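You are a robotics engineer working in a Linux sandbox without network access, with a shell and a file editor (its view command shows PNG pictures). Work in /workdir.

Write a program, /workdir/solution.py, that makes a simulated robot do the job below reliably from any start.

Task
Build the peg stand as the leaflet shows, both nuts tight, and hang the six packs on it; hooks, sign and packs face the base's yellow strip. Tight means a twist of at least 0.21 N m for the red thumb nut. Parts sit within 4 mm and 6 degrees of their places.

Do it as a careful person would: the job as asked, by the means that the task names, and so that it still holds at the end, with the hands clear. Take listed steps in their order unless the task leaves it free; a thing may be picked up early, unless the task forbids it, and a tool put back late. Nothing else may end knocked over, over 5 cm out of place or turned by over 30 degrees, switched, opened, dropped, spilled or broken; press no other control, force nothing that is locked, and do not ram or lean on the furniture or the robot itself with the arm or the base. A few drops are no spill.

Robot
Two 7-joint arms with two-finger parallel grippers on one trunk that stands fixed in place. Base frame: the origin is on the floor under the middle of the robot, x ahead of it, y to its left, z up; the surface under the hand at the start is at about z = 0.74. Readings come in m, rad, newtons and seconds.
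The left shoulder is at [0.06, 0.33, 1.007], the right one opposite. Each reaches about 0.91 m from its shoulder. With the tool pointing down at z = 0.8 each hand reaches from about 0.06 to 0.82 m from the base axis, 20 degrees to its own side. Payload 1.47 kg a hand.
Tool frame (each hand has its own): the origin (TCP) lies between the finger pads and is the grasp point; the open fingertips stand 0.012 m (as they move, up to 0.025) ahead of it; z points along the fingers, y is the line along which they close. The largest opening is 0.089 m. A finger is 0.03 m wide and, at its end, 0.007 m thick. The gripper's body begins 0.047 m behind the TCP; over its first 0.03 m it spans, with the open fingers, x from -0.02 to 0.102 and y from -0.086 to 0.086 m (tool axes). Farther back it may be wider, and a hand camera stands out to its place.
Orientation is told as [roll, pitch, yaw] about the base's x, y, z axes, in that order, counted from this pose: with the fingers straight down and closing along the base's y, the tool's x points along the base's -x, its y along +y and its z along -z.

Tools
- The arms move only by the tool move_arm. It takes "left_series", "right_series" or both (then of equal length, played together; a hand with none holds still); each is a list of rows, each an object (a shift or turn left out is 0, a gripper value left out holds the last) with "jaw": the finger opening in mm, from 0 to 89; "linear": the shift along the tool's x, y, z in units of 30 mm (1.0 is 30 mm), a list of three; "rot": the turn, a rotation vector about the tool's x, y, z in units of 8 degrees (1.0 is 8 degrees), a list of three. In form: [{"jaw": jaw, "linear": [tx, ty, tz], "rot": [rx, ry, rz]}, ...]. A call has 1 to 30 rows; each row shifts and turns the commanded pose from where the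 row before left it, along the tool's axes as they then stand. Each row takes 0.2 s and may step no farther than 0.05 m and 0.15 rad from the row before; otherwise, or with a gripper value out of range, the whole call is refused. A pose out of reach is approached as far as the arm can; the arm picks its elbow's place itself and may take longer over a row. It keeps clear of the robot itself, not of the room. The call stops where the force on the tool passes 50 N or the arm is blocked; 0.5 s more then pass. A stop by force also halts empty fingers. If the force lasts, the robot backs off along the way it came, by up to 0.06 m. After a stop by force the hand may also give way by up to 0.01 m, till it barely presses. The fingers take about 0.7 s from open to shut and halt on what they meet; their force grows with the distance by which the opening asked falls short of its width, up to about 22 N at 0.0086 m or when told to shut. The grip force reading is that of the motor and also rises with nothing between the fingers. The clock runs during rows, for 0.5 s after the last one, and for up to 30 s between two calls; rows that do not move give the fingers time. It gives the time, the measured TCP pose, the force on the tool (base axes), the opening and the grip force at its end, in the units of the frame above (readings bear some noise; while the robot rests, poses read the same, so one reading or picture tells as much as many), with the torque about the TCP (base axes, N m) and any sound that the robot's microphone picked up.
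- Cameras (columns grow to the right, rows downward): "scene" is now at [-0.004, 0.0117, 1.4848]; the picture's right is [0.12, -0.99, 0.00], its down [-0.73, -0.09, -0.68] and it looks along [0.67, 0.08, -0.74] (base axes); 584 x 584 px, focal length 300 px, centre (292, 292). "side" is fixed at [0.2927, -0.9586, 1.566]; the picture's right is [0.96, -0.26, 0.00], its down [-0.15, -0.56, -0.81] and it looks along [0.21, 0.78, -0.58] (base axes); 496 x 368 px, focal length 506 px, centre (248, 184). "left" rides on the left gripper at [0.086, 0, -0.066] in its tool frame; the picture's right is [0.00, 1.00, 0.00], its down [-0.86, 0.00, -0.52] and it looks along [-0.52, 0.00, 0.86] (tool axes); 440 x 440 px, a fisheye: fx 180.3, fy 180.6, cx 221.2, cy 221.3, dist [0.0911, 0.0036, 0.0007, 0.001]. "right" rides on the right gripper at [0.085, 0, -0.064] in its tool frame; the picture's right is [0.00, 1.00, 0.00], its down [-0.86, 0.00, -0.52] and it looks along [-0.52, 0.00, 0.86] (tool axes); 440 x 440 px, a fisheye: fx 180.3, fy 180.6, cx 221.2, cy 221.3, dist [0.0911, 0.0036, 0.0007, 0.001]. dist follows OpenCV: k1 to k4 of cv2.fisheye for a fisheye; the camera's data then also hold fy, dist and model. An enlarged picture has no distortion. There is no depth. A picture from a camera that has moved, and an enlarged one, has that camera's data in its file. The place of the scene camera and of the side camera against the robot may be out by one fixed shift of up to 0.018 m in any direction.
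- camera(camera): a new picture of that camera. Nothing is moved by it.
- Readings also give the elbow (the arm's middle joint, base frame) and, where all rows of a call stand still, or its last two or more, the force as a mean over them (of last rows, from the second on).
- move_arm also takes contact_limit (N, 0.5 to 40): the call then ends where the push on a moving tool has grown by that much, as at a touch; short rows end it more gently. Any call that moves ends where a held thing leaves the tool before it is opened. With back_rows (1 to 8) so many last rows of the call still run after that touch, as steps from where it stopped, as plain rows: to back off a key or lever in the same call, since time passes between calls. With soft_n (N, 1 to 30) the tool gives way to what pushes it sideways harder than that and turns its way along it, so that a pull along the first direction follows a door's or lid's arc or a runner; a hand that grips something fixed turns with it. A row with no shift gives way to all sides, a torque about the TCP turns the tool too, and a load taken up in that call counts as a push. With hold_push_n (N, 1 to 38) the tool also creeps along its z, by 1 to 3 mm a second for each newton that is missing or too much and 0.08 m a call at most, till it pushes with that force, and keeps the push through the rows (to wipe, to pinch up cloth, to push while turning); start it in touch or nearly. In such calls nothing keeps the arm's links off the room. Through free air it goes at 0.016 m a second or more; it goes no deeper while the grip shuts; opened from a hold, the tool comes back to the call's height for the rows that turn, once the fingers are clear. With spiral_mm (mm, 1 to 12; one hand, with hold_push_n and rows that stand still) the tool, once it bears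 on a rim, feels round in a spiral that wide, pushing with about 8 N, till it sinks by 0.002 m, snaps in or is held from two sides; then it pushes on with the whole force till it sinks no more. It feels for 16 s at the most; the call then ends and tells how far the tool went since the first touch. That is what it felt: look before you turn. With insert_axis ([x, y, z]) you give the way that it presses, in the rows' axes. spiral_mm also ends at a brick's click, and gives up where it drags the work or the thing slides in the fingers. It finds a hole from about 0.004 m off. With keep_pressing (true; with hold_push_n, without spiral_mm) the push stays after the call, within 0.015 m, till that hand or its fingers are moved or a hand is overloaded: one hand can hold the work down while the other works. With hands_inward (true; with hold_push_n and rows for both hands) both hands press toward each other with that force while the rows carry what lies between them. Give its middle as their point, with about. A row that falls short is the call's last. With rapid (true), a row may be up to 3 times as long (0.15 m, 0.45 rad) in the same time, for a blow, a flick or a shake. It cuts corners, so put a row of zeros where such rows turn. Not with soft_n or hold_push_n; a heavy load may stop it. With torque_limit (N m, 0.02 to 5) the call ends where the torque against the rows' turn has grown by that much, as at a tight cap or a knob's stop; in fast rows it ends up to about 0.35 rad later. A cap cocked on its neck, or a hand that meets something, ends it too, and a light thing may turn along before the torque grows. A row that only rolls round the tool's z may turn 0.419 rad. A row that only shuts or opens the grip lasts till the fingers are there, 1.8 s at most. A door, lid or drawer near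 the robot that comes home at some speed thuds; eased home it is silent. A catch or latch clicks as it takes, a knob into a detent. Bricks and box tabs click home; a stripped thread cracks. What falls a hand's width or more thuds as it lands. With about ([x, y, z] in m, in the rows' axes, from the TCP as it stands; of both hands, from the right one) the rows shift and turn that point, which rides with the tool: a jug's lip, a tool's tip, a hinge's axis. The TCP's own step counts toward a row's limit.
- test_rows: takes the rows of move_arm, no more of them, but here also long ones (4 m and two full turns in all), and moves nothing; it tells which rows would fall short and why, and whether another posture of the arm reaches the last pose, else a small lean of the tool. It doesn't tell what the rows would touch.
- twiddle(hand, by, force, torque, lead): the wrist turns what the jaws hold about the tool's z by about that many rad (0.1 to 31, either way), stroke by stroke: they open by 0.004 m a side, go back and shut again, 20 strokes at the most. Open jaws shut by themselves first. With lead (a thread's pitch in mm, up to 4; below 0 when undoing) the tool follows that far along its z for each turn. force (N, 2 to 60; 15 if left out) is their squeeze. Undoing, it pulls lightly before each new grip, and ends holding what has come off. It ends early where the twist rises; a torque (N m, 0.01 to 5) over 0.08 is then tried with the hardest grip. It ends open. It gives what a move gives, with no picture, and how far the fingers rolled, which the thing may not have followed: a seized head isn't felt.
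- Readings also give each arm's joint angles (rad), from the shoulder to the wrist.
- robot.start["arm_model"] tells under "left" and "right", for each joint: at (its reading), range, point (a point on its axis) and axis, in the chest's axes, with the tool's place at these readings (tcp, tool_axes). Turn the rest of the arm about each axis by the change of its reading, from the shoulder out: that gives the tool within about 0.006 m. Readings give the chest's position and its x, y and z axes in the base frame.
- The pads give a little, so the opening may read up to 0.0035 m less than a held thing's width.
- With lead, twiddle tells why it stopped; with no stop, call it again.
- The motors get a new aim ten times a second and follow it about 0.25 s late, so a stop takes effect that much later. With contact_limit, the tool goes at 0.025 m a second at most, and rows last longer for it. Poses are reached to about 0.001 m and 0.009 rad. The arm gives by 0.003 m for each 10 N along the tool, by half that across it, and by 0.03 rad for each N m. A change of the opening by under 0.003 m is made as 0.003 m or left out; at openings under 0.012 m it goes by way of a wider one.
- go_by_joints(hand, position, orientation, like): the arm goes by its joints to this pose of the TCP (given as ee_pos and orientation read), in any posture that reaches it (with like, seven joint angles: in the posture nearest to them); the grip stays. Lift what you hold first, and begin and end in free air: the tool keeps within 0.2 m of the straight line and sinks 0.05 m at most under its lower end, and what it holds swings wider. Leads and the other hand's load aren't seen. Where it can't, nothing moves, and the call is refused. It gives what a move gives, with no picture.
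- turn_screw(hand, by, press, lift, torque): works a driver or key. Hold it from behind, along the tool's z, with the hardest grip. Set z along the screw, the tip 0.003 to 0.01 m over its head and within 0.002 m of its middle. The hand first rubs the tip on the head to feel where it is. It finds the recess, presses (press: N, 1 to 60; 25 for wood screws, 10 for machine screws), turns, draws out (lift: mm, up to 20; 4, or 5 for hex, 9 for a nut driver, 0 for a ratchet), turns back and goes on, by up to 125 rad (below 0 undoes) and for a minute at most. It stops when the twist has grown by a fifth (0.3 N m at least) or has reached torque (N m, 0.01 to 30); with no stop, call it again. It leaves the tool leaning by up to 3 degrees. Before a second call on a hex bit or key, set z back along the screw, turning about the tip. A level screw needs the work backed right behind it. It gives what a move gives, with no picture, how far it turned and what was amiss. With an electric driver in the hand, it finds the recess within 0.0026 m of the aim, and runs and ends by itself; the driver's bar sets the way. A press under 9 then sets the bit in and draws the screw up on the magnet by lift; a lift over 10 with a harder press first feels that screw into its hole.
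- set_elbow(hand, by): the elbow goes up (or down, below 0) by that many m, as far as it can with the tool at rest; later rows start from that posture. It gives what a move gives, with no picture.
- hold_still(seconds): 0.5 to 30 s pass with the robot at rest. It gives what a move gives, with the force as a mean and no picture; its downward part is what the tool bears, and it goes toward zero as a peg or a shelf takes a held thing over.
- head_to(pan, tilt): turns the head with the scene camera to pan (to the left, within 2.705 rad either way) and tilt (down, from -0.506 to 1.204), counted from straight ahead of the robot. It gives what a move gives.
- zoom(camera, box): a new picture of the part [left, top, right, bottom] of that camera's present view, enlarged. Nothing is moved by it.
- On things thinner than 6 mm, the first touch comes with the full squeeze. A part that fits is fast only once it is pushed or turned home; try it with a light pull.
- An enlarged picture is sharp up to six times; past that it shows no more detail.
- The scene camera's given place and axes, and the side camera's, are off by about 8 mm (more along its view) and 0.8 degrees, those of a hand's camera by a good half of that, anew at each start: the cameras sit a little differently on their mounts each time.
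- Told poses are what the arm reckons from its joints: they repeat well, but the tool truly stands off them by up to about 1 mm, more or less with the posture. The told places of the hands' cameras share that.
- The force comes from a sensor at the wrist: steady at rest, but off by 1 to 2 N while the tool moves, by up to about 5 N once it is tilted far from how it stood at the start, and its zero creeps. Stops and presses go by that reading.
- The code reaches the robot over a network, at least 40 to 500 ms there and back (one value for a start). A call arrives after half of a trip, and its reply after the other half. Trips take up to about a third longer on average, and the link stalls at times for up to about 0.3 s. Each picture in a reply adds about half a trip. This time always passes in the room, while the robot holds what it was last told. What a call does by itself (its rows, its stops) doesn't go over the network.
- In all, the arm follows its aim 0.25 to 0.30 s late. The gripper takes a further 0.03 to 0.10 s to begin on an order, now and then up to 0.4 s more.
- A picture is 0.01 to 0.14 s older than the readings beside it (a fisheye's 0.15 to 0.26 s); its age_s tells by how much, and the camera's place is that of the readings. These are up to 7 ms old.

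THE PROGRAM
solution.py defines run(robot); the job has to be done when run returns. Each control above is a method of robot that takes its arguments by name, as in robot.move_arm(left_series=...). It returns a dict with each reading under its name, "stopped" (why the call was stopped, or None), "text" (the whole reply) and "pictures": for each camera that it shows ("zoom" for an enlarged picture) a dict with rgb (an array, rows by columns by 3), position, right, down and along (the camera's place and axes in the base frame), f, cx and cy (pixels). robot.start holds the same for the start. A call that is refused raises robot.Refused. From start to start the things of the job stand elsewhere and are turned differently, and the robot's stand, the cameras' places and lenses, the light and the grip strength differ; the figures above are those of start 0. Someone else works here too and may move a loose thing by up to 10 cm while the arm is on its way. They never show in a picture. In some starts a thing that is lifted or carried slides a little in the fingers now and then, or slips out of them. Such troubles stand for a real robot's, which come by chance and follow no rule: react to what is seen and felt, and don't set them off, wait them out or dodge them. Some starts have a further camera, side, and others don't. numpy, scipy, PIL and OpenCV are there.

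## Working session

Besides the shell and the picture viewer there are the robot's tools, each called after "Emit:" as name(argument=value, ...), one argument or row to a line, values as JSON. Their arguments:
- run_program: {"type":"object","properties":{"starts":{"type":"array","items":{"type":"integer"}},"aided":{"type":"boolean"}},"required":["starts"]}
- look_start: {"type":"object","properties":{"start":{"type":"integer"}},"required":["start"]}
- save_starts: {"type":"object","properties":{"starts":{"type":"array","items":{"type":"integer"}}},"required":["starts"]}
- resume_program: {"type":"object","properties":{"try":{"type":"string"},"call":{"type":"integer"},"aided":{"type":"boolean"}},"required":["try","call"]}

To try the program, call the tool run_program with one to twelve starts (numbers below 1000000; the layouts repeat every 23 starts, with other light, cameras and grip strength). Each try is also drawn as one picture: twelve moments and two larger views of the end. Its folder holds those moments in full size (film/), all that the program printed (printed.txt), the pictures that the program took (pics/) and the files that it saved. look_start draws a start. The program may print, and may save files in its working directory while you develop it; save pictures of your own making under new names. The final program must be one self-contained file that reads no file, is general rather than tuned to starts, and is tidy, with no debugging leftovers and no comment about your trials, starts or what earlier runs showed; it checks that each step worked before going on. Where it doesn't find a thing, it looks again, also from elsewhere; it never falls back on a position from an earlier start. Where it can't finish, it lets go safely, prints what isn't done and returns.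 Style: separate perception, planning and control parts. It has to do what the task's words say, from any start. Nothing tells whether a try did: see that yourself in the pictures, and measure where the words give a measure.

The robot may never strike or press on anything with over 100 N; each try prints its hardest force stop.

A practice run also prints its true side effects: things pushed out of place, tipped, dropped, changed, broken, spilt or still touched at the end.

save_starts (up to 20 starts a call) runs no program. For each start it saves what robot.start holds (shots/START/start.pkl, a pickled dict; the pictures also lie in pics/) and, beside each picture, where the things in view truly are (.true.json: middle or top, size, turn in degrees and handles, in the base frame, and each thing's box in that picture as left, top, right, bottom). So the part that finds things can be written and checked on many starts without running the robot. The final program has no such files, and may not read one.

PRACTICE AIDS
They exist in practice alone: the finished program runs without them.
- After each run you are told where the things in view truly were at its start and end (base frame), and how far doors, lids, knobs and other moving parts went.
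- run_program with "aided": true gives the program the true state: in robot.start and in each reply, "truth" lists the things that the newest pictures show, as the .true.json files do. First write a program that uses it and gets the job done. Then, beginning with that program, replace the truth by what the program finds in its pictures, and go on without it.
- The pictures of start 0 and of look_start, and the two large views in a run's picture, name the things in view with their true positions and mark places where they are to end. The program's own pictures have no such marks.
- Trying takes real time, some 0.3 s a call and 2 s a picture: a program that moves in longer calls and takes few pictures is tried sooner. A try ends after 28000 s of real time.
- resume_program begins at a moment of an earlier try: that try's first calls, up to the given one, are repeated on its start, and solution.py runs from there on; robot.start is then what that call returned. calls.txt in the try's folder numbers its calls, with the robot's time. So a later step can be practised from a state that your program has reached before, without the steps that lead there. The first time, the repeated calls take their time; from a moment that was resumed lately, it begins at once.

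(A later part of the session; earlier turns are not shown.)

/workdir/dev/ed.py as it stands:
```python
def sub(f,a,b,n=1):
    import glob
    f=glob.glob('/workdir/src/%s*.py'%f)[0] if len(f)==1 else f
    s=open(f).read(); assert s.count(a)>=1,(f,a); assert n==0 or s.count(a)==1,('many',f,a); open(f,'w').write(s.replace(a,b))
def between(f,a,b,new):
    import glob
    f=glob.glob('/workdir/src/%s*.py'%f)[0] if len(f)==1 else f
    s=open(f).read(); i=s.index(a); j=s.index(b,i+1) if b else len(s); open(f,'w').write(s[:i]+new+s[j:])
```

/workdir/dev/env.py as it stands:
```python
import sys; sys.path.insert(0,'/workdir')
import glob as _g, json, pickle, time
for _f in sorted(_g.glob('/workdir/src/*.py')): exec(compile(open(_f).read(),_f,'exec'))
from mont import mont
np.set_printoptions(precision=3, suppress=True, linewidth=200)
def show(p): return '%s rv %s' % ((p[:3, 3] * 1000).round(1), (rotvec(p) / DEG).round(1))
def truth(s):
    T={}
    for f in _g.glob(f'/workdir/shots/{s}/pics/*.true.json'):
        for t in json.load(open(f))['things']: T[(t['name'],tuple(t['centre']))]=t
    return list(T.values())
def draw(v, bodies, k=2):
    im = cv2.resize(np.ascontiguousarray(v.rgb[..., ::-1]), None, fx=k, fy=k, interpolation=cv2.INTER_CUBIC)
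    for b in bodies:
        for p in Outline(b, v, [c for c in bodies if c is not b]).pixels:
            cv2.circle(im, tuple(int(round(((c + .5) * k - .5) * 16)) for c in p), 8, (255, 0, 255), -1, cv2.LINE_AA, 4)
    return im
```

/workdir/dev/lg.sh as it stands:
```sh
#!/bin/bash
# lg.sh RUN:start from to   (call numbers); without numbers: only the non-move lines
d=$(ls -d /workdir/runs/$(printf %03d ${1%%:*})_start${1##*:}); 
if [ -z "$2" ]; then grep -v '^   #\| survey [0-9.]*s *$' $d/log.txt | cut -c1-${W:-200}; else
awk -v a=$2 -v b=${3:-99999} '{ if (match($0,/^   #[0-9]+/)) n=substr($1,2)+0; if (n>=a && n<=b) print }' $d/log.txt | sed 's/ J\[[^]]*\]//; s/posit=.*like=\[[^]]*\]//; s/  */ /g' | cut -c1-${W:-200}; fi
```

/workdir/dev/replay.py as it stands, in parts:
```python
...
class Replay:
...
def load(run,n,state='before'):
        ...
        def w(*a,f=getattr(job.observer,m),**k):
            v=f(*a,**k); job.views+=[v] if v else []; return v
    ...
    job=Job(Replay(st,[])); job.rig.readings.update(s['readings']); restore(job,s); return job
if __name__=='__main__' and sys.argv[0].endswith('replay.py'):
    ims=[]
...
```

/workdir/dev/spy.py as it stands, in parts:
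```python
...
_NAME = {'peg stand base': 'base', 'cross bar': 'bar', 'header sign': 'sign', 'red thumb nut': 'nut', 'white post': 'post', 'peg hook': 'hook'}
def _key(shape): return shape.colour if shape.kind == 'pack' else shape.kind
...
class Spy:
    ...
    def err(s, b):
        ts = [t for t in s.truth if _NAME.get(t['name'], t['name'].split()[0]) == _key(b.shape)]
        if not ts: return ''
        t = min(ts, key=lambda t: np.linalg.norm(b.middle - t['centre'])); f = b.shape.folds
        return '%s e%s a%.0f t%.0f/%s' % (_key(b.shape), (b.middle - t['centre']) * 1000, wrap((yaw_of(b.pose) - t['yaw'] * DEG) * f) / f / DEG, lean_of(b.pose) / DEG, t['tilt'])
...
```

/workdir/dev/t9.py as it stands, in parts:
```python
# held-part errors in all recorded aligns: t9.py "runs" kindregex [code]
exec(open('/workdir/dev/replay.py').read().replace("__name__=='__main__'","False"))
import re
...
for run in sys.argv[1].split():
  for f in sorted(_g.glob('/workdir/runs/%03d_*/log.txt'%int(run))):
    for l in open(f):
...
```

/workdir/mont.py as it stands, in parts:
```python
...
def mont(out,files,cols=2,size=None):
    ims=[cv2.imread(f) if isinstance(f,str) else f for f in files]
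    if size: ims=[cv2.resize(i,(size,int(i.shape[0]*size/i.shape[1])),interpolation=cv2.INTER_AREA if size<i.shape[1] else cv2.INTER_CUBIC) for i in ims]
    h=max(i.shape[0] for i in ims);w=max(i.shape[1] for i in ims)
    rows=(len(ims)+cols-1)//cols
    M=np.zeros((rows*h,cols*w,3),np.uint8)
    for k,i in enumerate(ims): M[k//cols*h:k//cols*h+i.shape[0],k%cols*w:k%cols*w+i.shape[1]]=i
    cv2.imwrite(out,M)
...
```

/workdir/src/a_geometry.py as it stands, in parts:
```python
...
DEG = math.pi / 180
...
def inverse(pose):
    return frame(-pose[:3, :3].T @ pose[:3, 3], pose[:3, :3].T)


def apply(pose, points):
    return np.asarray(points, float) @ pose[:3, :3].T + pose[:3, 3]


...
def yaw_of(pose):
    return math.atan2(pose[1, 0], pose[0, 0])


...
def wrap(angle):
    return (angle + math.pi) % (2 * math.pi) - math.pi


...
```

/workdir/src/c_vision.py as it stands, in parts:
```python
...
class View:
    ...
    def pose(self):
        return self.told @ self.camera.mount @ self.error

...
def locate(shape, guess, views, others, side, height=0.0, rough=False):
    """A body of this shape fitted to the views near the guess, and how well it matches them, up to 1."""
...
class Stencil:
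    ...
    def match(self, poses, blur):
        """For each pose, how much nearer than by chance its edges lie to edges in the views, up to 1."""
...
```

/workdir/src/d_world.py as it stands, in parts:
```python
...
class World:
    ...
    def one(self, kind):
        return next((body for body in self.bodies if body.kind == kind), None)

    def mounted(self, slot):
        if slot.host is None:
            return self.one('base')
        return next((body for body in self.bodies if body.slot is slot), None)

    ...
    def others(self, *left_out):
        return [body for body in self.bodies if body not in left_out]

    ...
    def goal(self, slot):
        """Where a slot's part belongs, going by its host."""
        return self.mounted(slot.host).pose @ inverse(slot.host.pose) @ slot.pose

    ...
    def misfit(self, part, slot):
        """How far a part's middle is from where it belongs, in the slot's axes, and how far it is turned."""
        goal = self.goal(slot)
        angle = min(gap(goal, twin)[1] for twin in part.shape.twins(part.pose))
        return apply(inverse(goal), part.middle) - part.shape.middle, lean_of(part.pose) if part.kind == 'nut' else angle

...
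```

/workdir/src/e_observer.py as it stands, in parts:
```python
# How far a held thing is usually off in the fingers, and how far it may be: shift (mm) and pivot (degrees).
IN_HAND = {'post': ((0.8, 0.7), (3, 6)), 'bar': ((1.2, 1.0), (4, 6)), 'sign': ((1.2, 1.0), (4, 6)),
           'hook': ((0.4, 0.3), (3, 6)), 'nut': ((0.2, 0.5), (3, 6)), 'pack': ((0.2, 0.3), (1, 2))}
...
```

View /tmp/a.png

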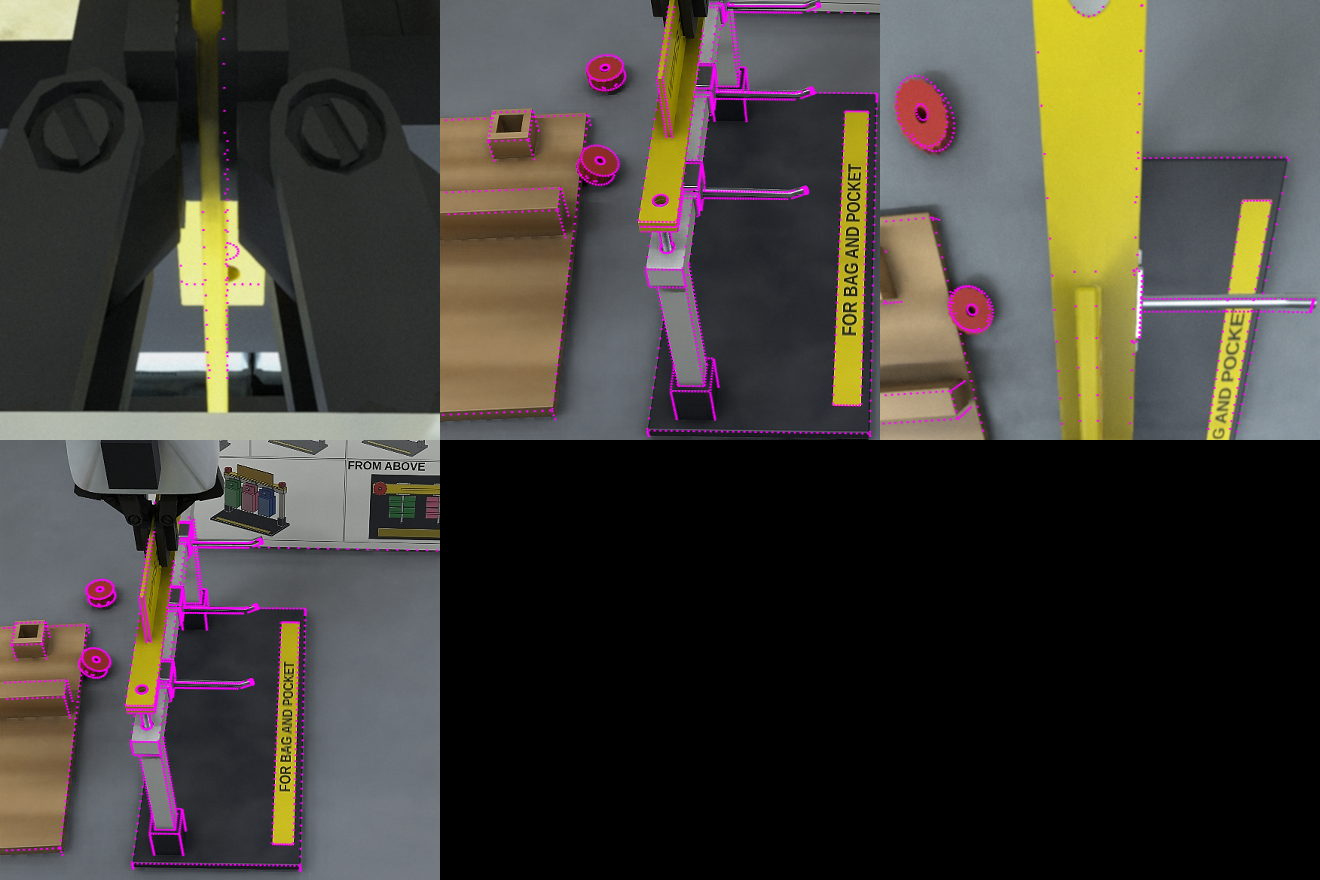

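```bash
cd /workdir && python3 - <<'E'
exec(open('dev/ed.py').read())
sub('e',"'bar': ((1.2, 1.0), (4, 6)), 'sign': ((1.2, 1.0), (4, 6))","'bar': ((1.2, 1.0), (3, 1.5)), 'sign': ((1.2, 1.0), (3, 1.5))")
E
cat > dev/t10.py <<'E'
# replay studies: t10.py RUN:start/n ... ; prints merit, error; montage
exec(open('/workdir/dev/replay.py').read().replace("__name__=='__main__'","False"))
_ap=any_pose
def any_pose(*a,**k):
    global LAST; LAST=_ap(*a,**k); return LAST
ims=[]
for a in sys.argv[1:]:
    run,n=a.split('/'); job=load(run,int(n)); out=job.redo(); b,m=LAST
    print(a,out,'merit %.2f'%m,job.spy.err(b)); sh=job.args[0]
    if sh in job.world.last_seen or out:
        last=job.rec['before']['last'].get(_key(sh))
        if last: b2,m2=locate(sh,last[0],job.views,job.world.others(b),8,2); print('   from last: %.2f'%m2,job.spy.err(b2))
    ims+=[draw(v,job.world.others(b)*0+[b],330/v.size[1]) for v in job.views]
mont('/tmp/a.png',ims,4)
E
python3 dev/t10.py 25:301/564 25:301/721 25:301/805 $(grep -h " study " runs/025_start305/log.txt | awk 'NR==3{print "25:305/"substr($1,2)+0}'); W=200 dev/lg.sh 25:305 | sed -n '/review/,$p' | head -12;  W=200 dev/lg.sh 25:301 | sed -n '/o1016/,/o1412/p' | grep -v "study.*False"
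```

```text
25:301/564 False merit 0.44 green e[ 1.9  0.8 -7.7] a-0 t4/1
   from last: 0.55 green e[1.  1.9 0.5] a-0 t1/1
25:301/721 False merit 0.44 green e[ 0.5  2.  -7.4] a1 t2/1
   from last: 0.50 green e[0.7 1.1 2.7] a-1 t1/1
25:301/805 False merit 0.38 pink e[ 1.6  1.4 -3.8] a-180 t3/2
   from last: 0.56 pink e[-0.4  2.   1.6] a0 t2/2
25:305/591 False merit 0.40 green e[  4.8  -2.4 -20.9] a-3 t174/2
   from last: 0.70 green e[ 0.4 -0.2 -3.4] a-0 t2/2
 o0578 review 0.3s ['green', 'blue', 'blue']  green e[-1.5 -1.5 -3.2] a0 t3/2; green e[3.2 1.3 0.5] a-0 t4/2; pink e[0.7 0.9 0.3] a1 t1/1; pink e[-0.2  0.6 -1.9] a-0 t1/1; blue e[4.4 1.8 1. ] a1 t5/2;
 o0579 head_clues 0.1s green [[602, -67, 796]] lack ['green'] 
 o0591 study 8.6s green at [602.2 -68.  796.1]: False lack ['green'] 
 o0608 study 8.4s green at [606.8  -0.7 740. ]: False lack ['green'] 
 o0622 study 8.8s green at [595.5  74.9 740. ]: False lack ['green'] 
== front green pack  #660 1283s cpu 116s
front green pack: no part for the front green pack is found within reach
 MISHAP #660 Mishap('no part for the front green pack is found within reach')
 o0660 survey 0.4s  lack ['green'] 
 o0662 head_clues 0.1s green [[602, -67, 796]] lack ['green'] 
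 o0675 study 8.6s green at [602.2 -68.  796.1]: False lack ['green'] 
 o0692 study 8.4s green at [607.1  -2.2 740. ]: False lack ['green'] 
 o1016 confirm 0.1s False  pink e[-0.6 -1.6  0.1] a1 t3/1
front pink pack: the front pink pack does not sit in its place
 MISHAP #1018 Mishap('the front pink pack does not sit in its place')
 o1020 survey 0.3s  lack ['pink'] 
 o1022 head_clues 0.1s pink [[608, 53, 799], [666, 59, 750]] lack ['pink'] 
== front pink pack  #1116 2353s cpu 255s
front pink pack: no part for the front pink pack is found within reach
 MISHAP #1116 Mishap('no part for the front pink pack is found within reach')
 o1116 survey 0.3s  lack ['pink'] 
 o1118 head_clues 0.1s pink [[608, 53, 799], [666, 59, 750]] lack ['pink'] 
== front pink pack  #1214 2583s cpu 287s
front pink pack: no part for the front pink pack is found within reach
 MISHAP #1214 Mishap('no part for the front pink pack is found within reach')
 o1214 survey 0.4s  lack ['pink'] 
 o1216 head_clues 0.1s pink [[608, 53, 799], [666, 59, 750]] lack ['pink'] 
 o1229 study 7.9s pink at [608.7  53.2 799.8]: True  pink e[0.6 1.3 1.7] a-180 t1/1
== front pink pack  #1231 2623s cpu 295s
 HOP left pink [559.5  52.3 801.7] y178 l1 -> [558.1  46.1 802.4] y-1 l3 slot grip [ 0.  -3.5 88.1] y90 t0 w55 c0.2 cpu 296
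 o1234 inspect 0.1s   pink e[0.1 0.3 1.7] a-180 t0/1
 o1243 align 0.7s slid[ 0.   0.1 -0. ]/0  pink e[ 3.8  4.3 22. ] a-175 t3/4; hook e[0.9 1.2 0.3] a0 t1/2
 o1259 confirm 0.2s False  pink e[  0.6 -28.5  -2. ] a-4 t1/1
front pink pack: the front pink pack does not sit in its place
 MISHAP #1261 Mishap('the front pink pack does not sit in its place')
 o1264 survey 0.4s  lack ['pink'] 
 o1266 head_clues 0.1s pink [[610, 55, 798], [650, 54, 750]] lack ['pink'] 
 o1291 study 8.0s pink at [650.1  54.6 750. ]: True  pink e[2.  1.7 5.9] a0 t1/0
== front pink pack  #1293 2743s cpu 315s
 HOP right pink [567.4  48.2 755.9] y-180 l1 -> [430. -80. 740.] y-150 l0 table grip [ 0.  14.8 76.5] y-90 t42 w55 c1.4 cpu 319
 o1296 inspect 0.1s   pink e[-0.4  1.1  5.5] a-2 t2/0
 o1311 survey 0.4s  lack ['pink'] 
 o1313 head_clues 0.1s pink [[466, -86, 745], [470, -91, 740], [378, -104, 740], [573, -67, 740], [690, 103, 750]] lack ['pink'] 
 o1326 study 7.8s pink at [466.6 -86.5 745.8]: True  pink e[ 0.4 -0.4  0.7] a1 t0/0
== front pink pack  #1328 2812s cpu 328s
 HOP right pink [431.3 -82.4 740.7] y-149 l0 -> [561.   49.9 800.6] y-1 l1 slot grip [  0.  -12.3  83.5] y90 t25 w55 c0.4 cpu 328
 o1332 inspect 0.1s   pink e[0.2 0.3 0.5] a1 t0/0
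 o1340 align 0.8s slid[-1.9  0.1  1.1]/0  pink e[0.1 0.9 0.7] a-0 t1/1; hook e[-0.6  0.9  2. ] a-1 t4/2
 o1353 confirm 0.2s True  pink e[ 0.3 -3.   2.6] a-1 t4/1
== front blue pack  #1359 2855s cpu 330s
 HOP right blue [ 669.8 -355.5  744. ] y-116 l2 -> [638.1  43.1 803.7] y-2 l4 slot grip [  0.  -12.3  83.5] y90 t25 w55 c0.4 cpu 330
 o1363 inspect 0.1s   blue e[-0.1 -0.4  0.2] a-0 t0/0
 o1375 align 0.8s slid[-2.1  0.1  0.8]/0  blue e[0.6 1.9 0.1] a1 t4/4; hook e[0.2 1.9 1.1] a0 t3/2
 o1389 confirm 0.2s True  blue e[-0.4 -1.5  1.2] a1 t3/2
 o1396 review 0.4s ['pink', 'blue', 'pink']  green e[-1.1 -1.3 -0.8] a-0 t2/1; pink e[ 0.9 -4.8  0. ] a-4 t2/0; blue e[-0.1 -1.4  2.1] a0 t3/2; blue e[-0.1 -0.8  1. ] a-0 t4/2; green e[ 1.1 -1.2  1.2]
 o1397 head_clues 0.1s pink [[610, 81, 800], [651, 95, 750]] lack ['pink'] 
 o1410 study 7.9s pink at [610.3  81.3 800.7]: True  pink e[  4.1   2.3 -23.4] a119 t90/0
== rear pink pack  #1412 2943s cpu 341s
rear pink pack: no part for the rear pink pack is found within reach
 MISHAP #1412 Mishap('no part for the rear pink pack is found within reach')
 o1412 survey 0.4s  lack ['pink'] 
```

```bash
cd /workdir && cat > dev/t11.py <<'E'
# confirm measurements vs truth: t11.py "runs" kinds
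exec(open('/workdir/dev/replay.py').read().replace("__name__=='__main__'","False"))
import re
_loc=locate
def locate(*a,**k):
    global LAST; LAST=_loc(*a,**k); return LAST
if len(sys.argv)>3: exec(sys.argv[3])
R=collections.defaultdict(list)
for run in sys.argv[1].split():
  for f in sorted(_g.glob('/workdir/runs/%03d_*/log.txt'%int(run))):
    for l in open(f):
        m=re.match(r' o(\d+) confirm .* (%s) e'%sys.argv[2],l)
        if m:
            a='%s:%s'%(run,f.split('start')[1].split('/')[0])
            try: job=load(a,int(m.group(1))); w=job.world; arm,part,slot=job.args
            except Exception as e: continue
            if slot.host.shape.kind=='hook': w.mounted(slot.host).pose=w.one('base').pose@slot.host.pose
            try: out=job.redo()
            except IndexError: continue
            b,merit=LAST; goal=w.goal(slot)
            t=min((t for t in job.rec['truth'] if _NAME.get(t['name'],t['name'].split()[0])==_key(b.shape)),key=lambda t:np.linalg.norm(b.middle-t['centre']),default=None)
            if not t: continue
            true=(apply(inverse(goal),t['centre'])-b.shape.middle)*1000; off,ang=w.misfit(b,slot); ty=wrap((t['yaw']*DEG-yaw_of(goal))*b.shape.folds)/b.shape.folds/DEG
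            R[b.kind].append(np.r_[off*1000-true,merit])
            if b.kind=='pack' or not out or np.abs(off).max()>.0025 or merit<.5: print(a,m.group(1),slot.name[:12],out,'m%.2f'%merit,'seen',(off*1000).round(1),'a%.0f y%.0f'%(ang/DEG,wrap(yaw_of(b.pose)-yaw_of(goal))/DEG),'true',true.round(1),'y%.0f t%d'%(ty,t['tilt']))
for k,v in R.items(): print(k,len(v),'mean',np.mean(v,0).round(2),'std',np.std(v,0).round(2),'min merit %.2f'%np.min(v,0)[3])
E
python3 dev/t11.py 25 '\w+'
```

```text
25:300 0437 rear green p True m0.78 seen [ 0.9 -1.1  1.8] a5 y5 true [ 1.9 -0.5  1.5] y4 t0
25:301 0438 rear green p True m0.68 seen [1.3 0.1 1.6] a1 y1 true [ 1.4 -0.2  1.5] y1 t1
25:301 0472 rear pink pa True m0.71 seen [1.5 1.5 2.1] a2 y-0 true [1.4 1.  1.5] y-0 t2
25:301 0514 rear blue pa True m0.68 seen [ 1.8 -0.9  1.8] a1 y-1 true [ 1.5 -2.9  1.5] y-1 t1
25:301 0546 front green  True m0.60 seen [ 1.8 -0.1  0.6] a3 y3 true [ 1.8 -0.5  0.5] y3 t1
25:301 0703 front green  True m0.58 seen [ 2.4 -0.6 -0.2] a3 y3 true [ 0.8 -2.5  0.5] y-0 t1
25:301 0752 front green  False m0.62 seen [2.6 0.5 3.2] a2 y1 true [0.8 0.5 0.5] y1 t1
25:301 0787 front pink p True m0.60 seen [2.2 0.8 0.8] a3 y2 true [ 1.8 -0.3  0.5] y2 t2
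25:301 1016 front pink p True m0.56 seen [2.  1.4 2. ] a4 y-4 true [ 0.8 -1.4  0.5] y-1 t1
25:301 1259 front pink p False m0.36 seen [-4.9 -4.2  2.4] a4 y3 true [ 0.4 27.6  1.5] y4 t1
25:301 1353 front pink p True m0.65 seen [ 0.2 -0.6  0.8] a1 y-0 true [-0.2 -1.4  0.5] y-0 t1
25:301 1389 front blue p True m0.60 seen [ 0.6  0.2 -0.2] a1 y1 true [ 0.8 -1.3  0.5] y-0 t2
25:302 0516 rear green p True m0.80 seen [-0.4 -0.2  2.1] a2 y1 true [ 0.2 -0.8  1.5] y1 t2
25:302 0547 rear pink pa True m0.80 seen [-1.1 -1.   2.9] a0 y-0 true [-0.2 -1.5  1.5] y0 t0
25:302 0578 rear blue pa True m0.75 seen [-0.7  0.7  2.2] a1 y1 true [-0.9 -0.4  1.5] y0 t1
25:302 0611 front green  True m0.69 seen [-0.4  0.3  1.7] a1 y0 true [-0.1 -0.6  0.5] y0 t0
25:302 0637 front pink p True m0.63 seen [-0.6 -0.2  0.9] a1 y1 true [-0.5 -1.4  0.5] y0 t0
25:302 0670 front blue p False m0.76 seen [-0.2 -4.8  0.7] a2 y-2 true [-0.1 -6.1  0.5] y-2 t1
25:302 0707 front blue p True m0.77 seen [-0.3  2.5  1.3] a1 y-1 true [-0.4  1.   0.5] y-1 t1
25:305 0413 rear green p True m0.83 seen [-0.9  0.2  1.4] a1 y-1 true [-1.1 -0.4  1.5] y-1 t1
25:305 0443 rear pink pa True m0.73 seen [-0.6 -0.1  1.8] a1 y-1 true [-0.7 -0.6  1.5] y-1 t1
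25:305 0474 rear blue pa True m0.77 seen [-0.1  1.5  0.4] a2 y1 true [-0.1  0.2  1.5] y1 t2
25:305 0508 front green  True m0.73 seen [-2.2  1.4 -0.4] a2 y-1 true [-1.7  1.5  0.5] y-1 t2
25:305 0539 front pink p True m0.69 seen [-1.3  0.6 -1.9] a2 y-2 true [-0.7  0.   0.5] y-2 t1
25:305 0571 front blue p True m0.77 seen [-0.2  1.4  1. ] a1 y-1 true [-0.7  2.1  0.5] y-1 t0
25:307 0448 rear green p False m0.81 seen [ 0.1 -4.3  1.9] a2 y-1 true [-0.2 -5.7  1.5] y-1 t1
25:307 0478 rear pink pa True m0.72 seen [0.2 1.1 1.6] a2 y-1 true [ 0.  -0.2  1.5] y-1 t2
25:307 0508 rear blue pa False m0.79 seen [-0.1 -3.9  2.5] a0 y-0 true [-0.1 -3.6  1.5] y0 t0
25:307 0541 front green  True m0.74 seen [ 0.6 -2.6  1.5] a3 y-1 true [ 0.1 -3.1  0.5] y-1 t3
25:307 0574 front pink p True m0.71 seen [0.1 1.4 1. ] a2 y-0 true [0.3 0.5 0.5] y0 t2
25:307 0608 front pink p False m0.66 seen [ 0.5 -4.7  1.3] a1 y1 true [ 0.1 -5.5  0.5] y1 t1
25:307 0637 front blue p True m0.72 seen [ 0.2 -0.5  1.3] a1 y-0 true [ 0.3 -0.9  0.5] y0 t1
25:309 0194 hook for the True m0.84 seen [-0.3 -1.   3. ] a1 y-0 true [-0.8 -1.4  0.5] y0 t1
post 12 mean [-0.   0.2  0.8  0.8] std [0.5 1.  0.5 0.1] min merit 0.62
bar 6 mean [-0.3  0.3  0.6  0.6] std [0.8 0.5 0.3 0.1] min merit 0.54
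hook 18 mean [-0.   1.2  1.   0.8] std [0.7 0.8 0.7 0.1] min merit 0.62
sign 6 mean [-0.1  0.5  0.7  0.8] std [0.8 0.8 0.7 0.1] min merit 0.60
nut 11 mean [-0.2  0.4  0.5  0.8] std [0.7 0.6 0.4 0.1] min merit 0.54
pack 32 mean [-0.1 -0.2  0.4  0.7] std [1.1 5.7 0.9 0.1] min merit 0.36
```

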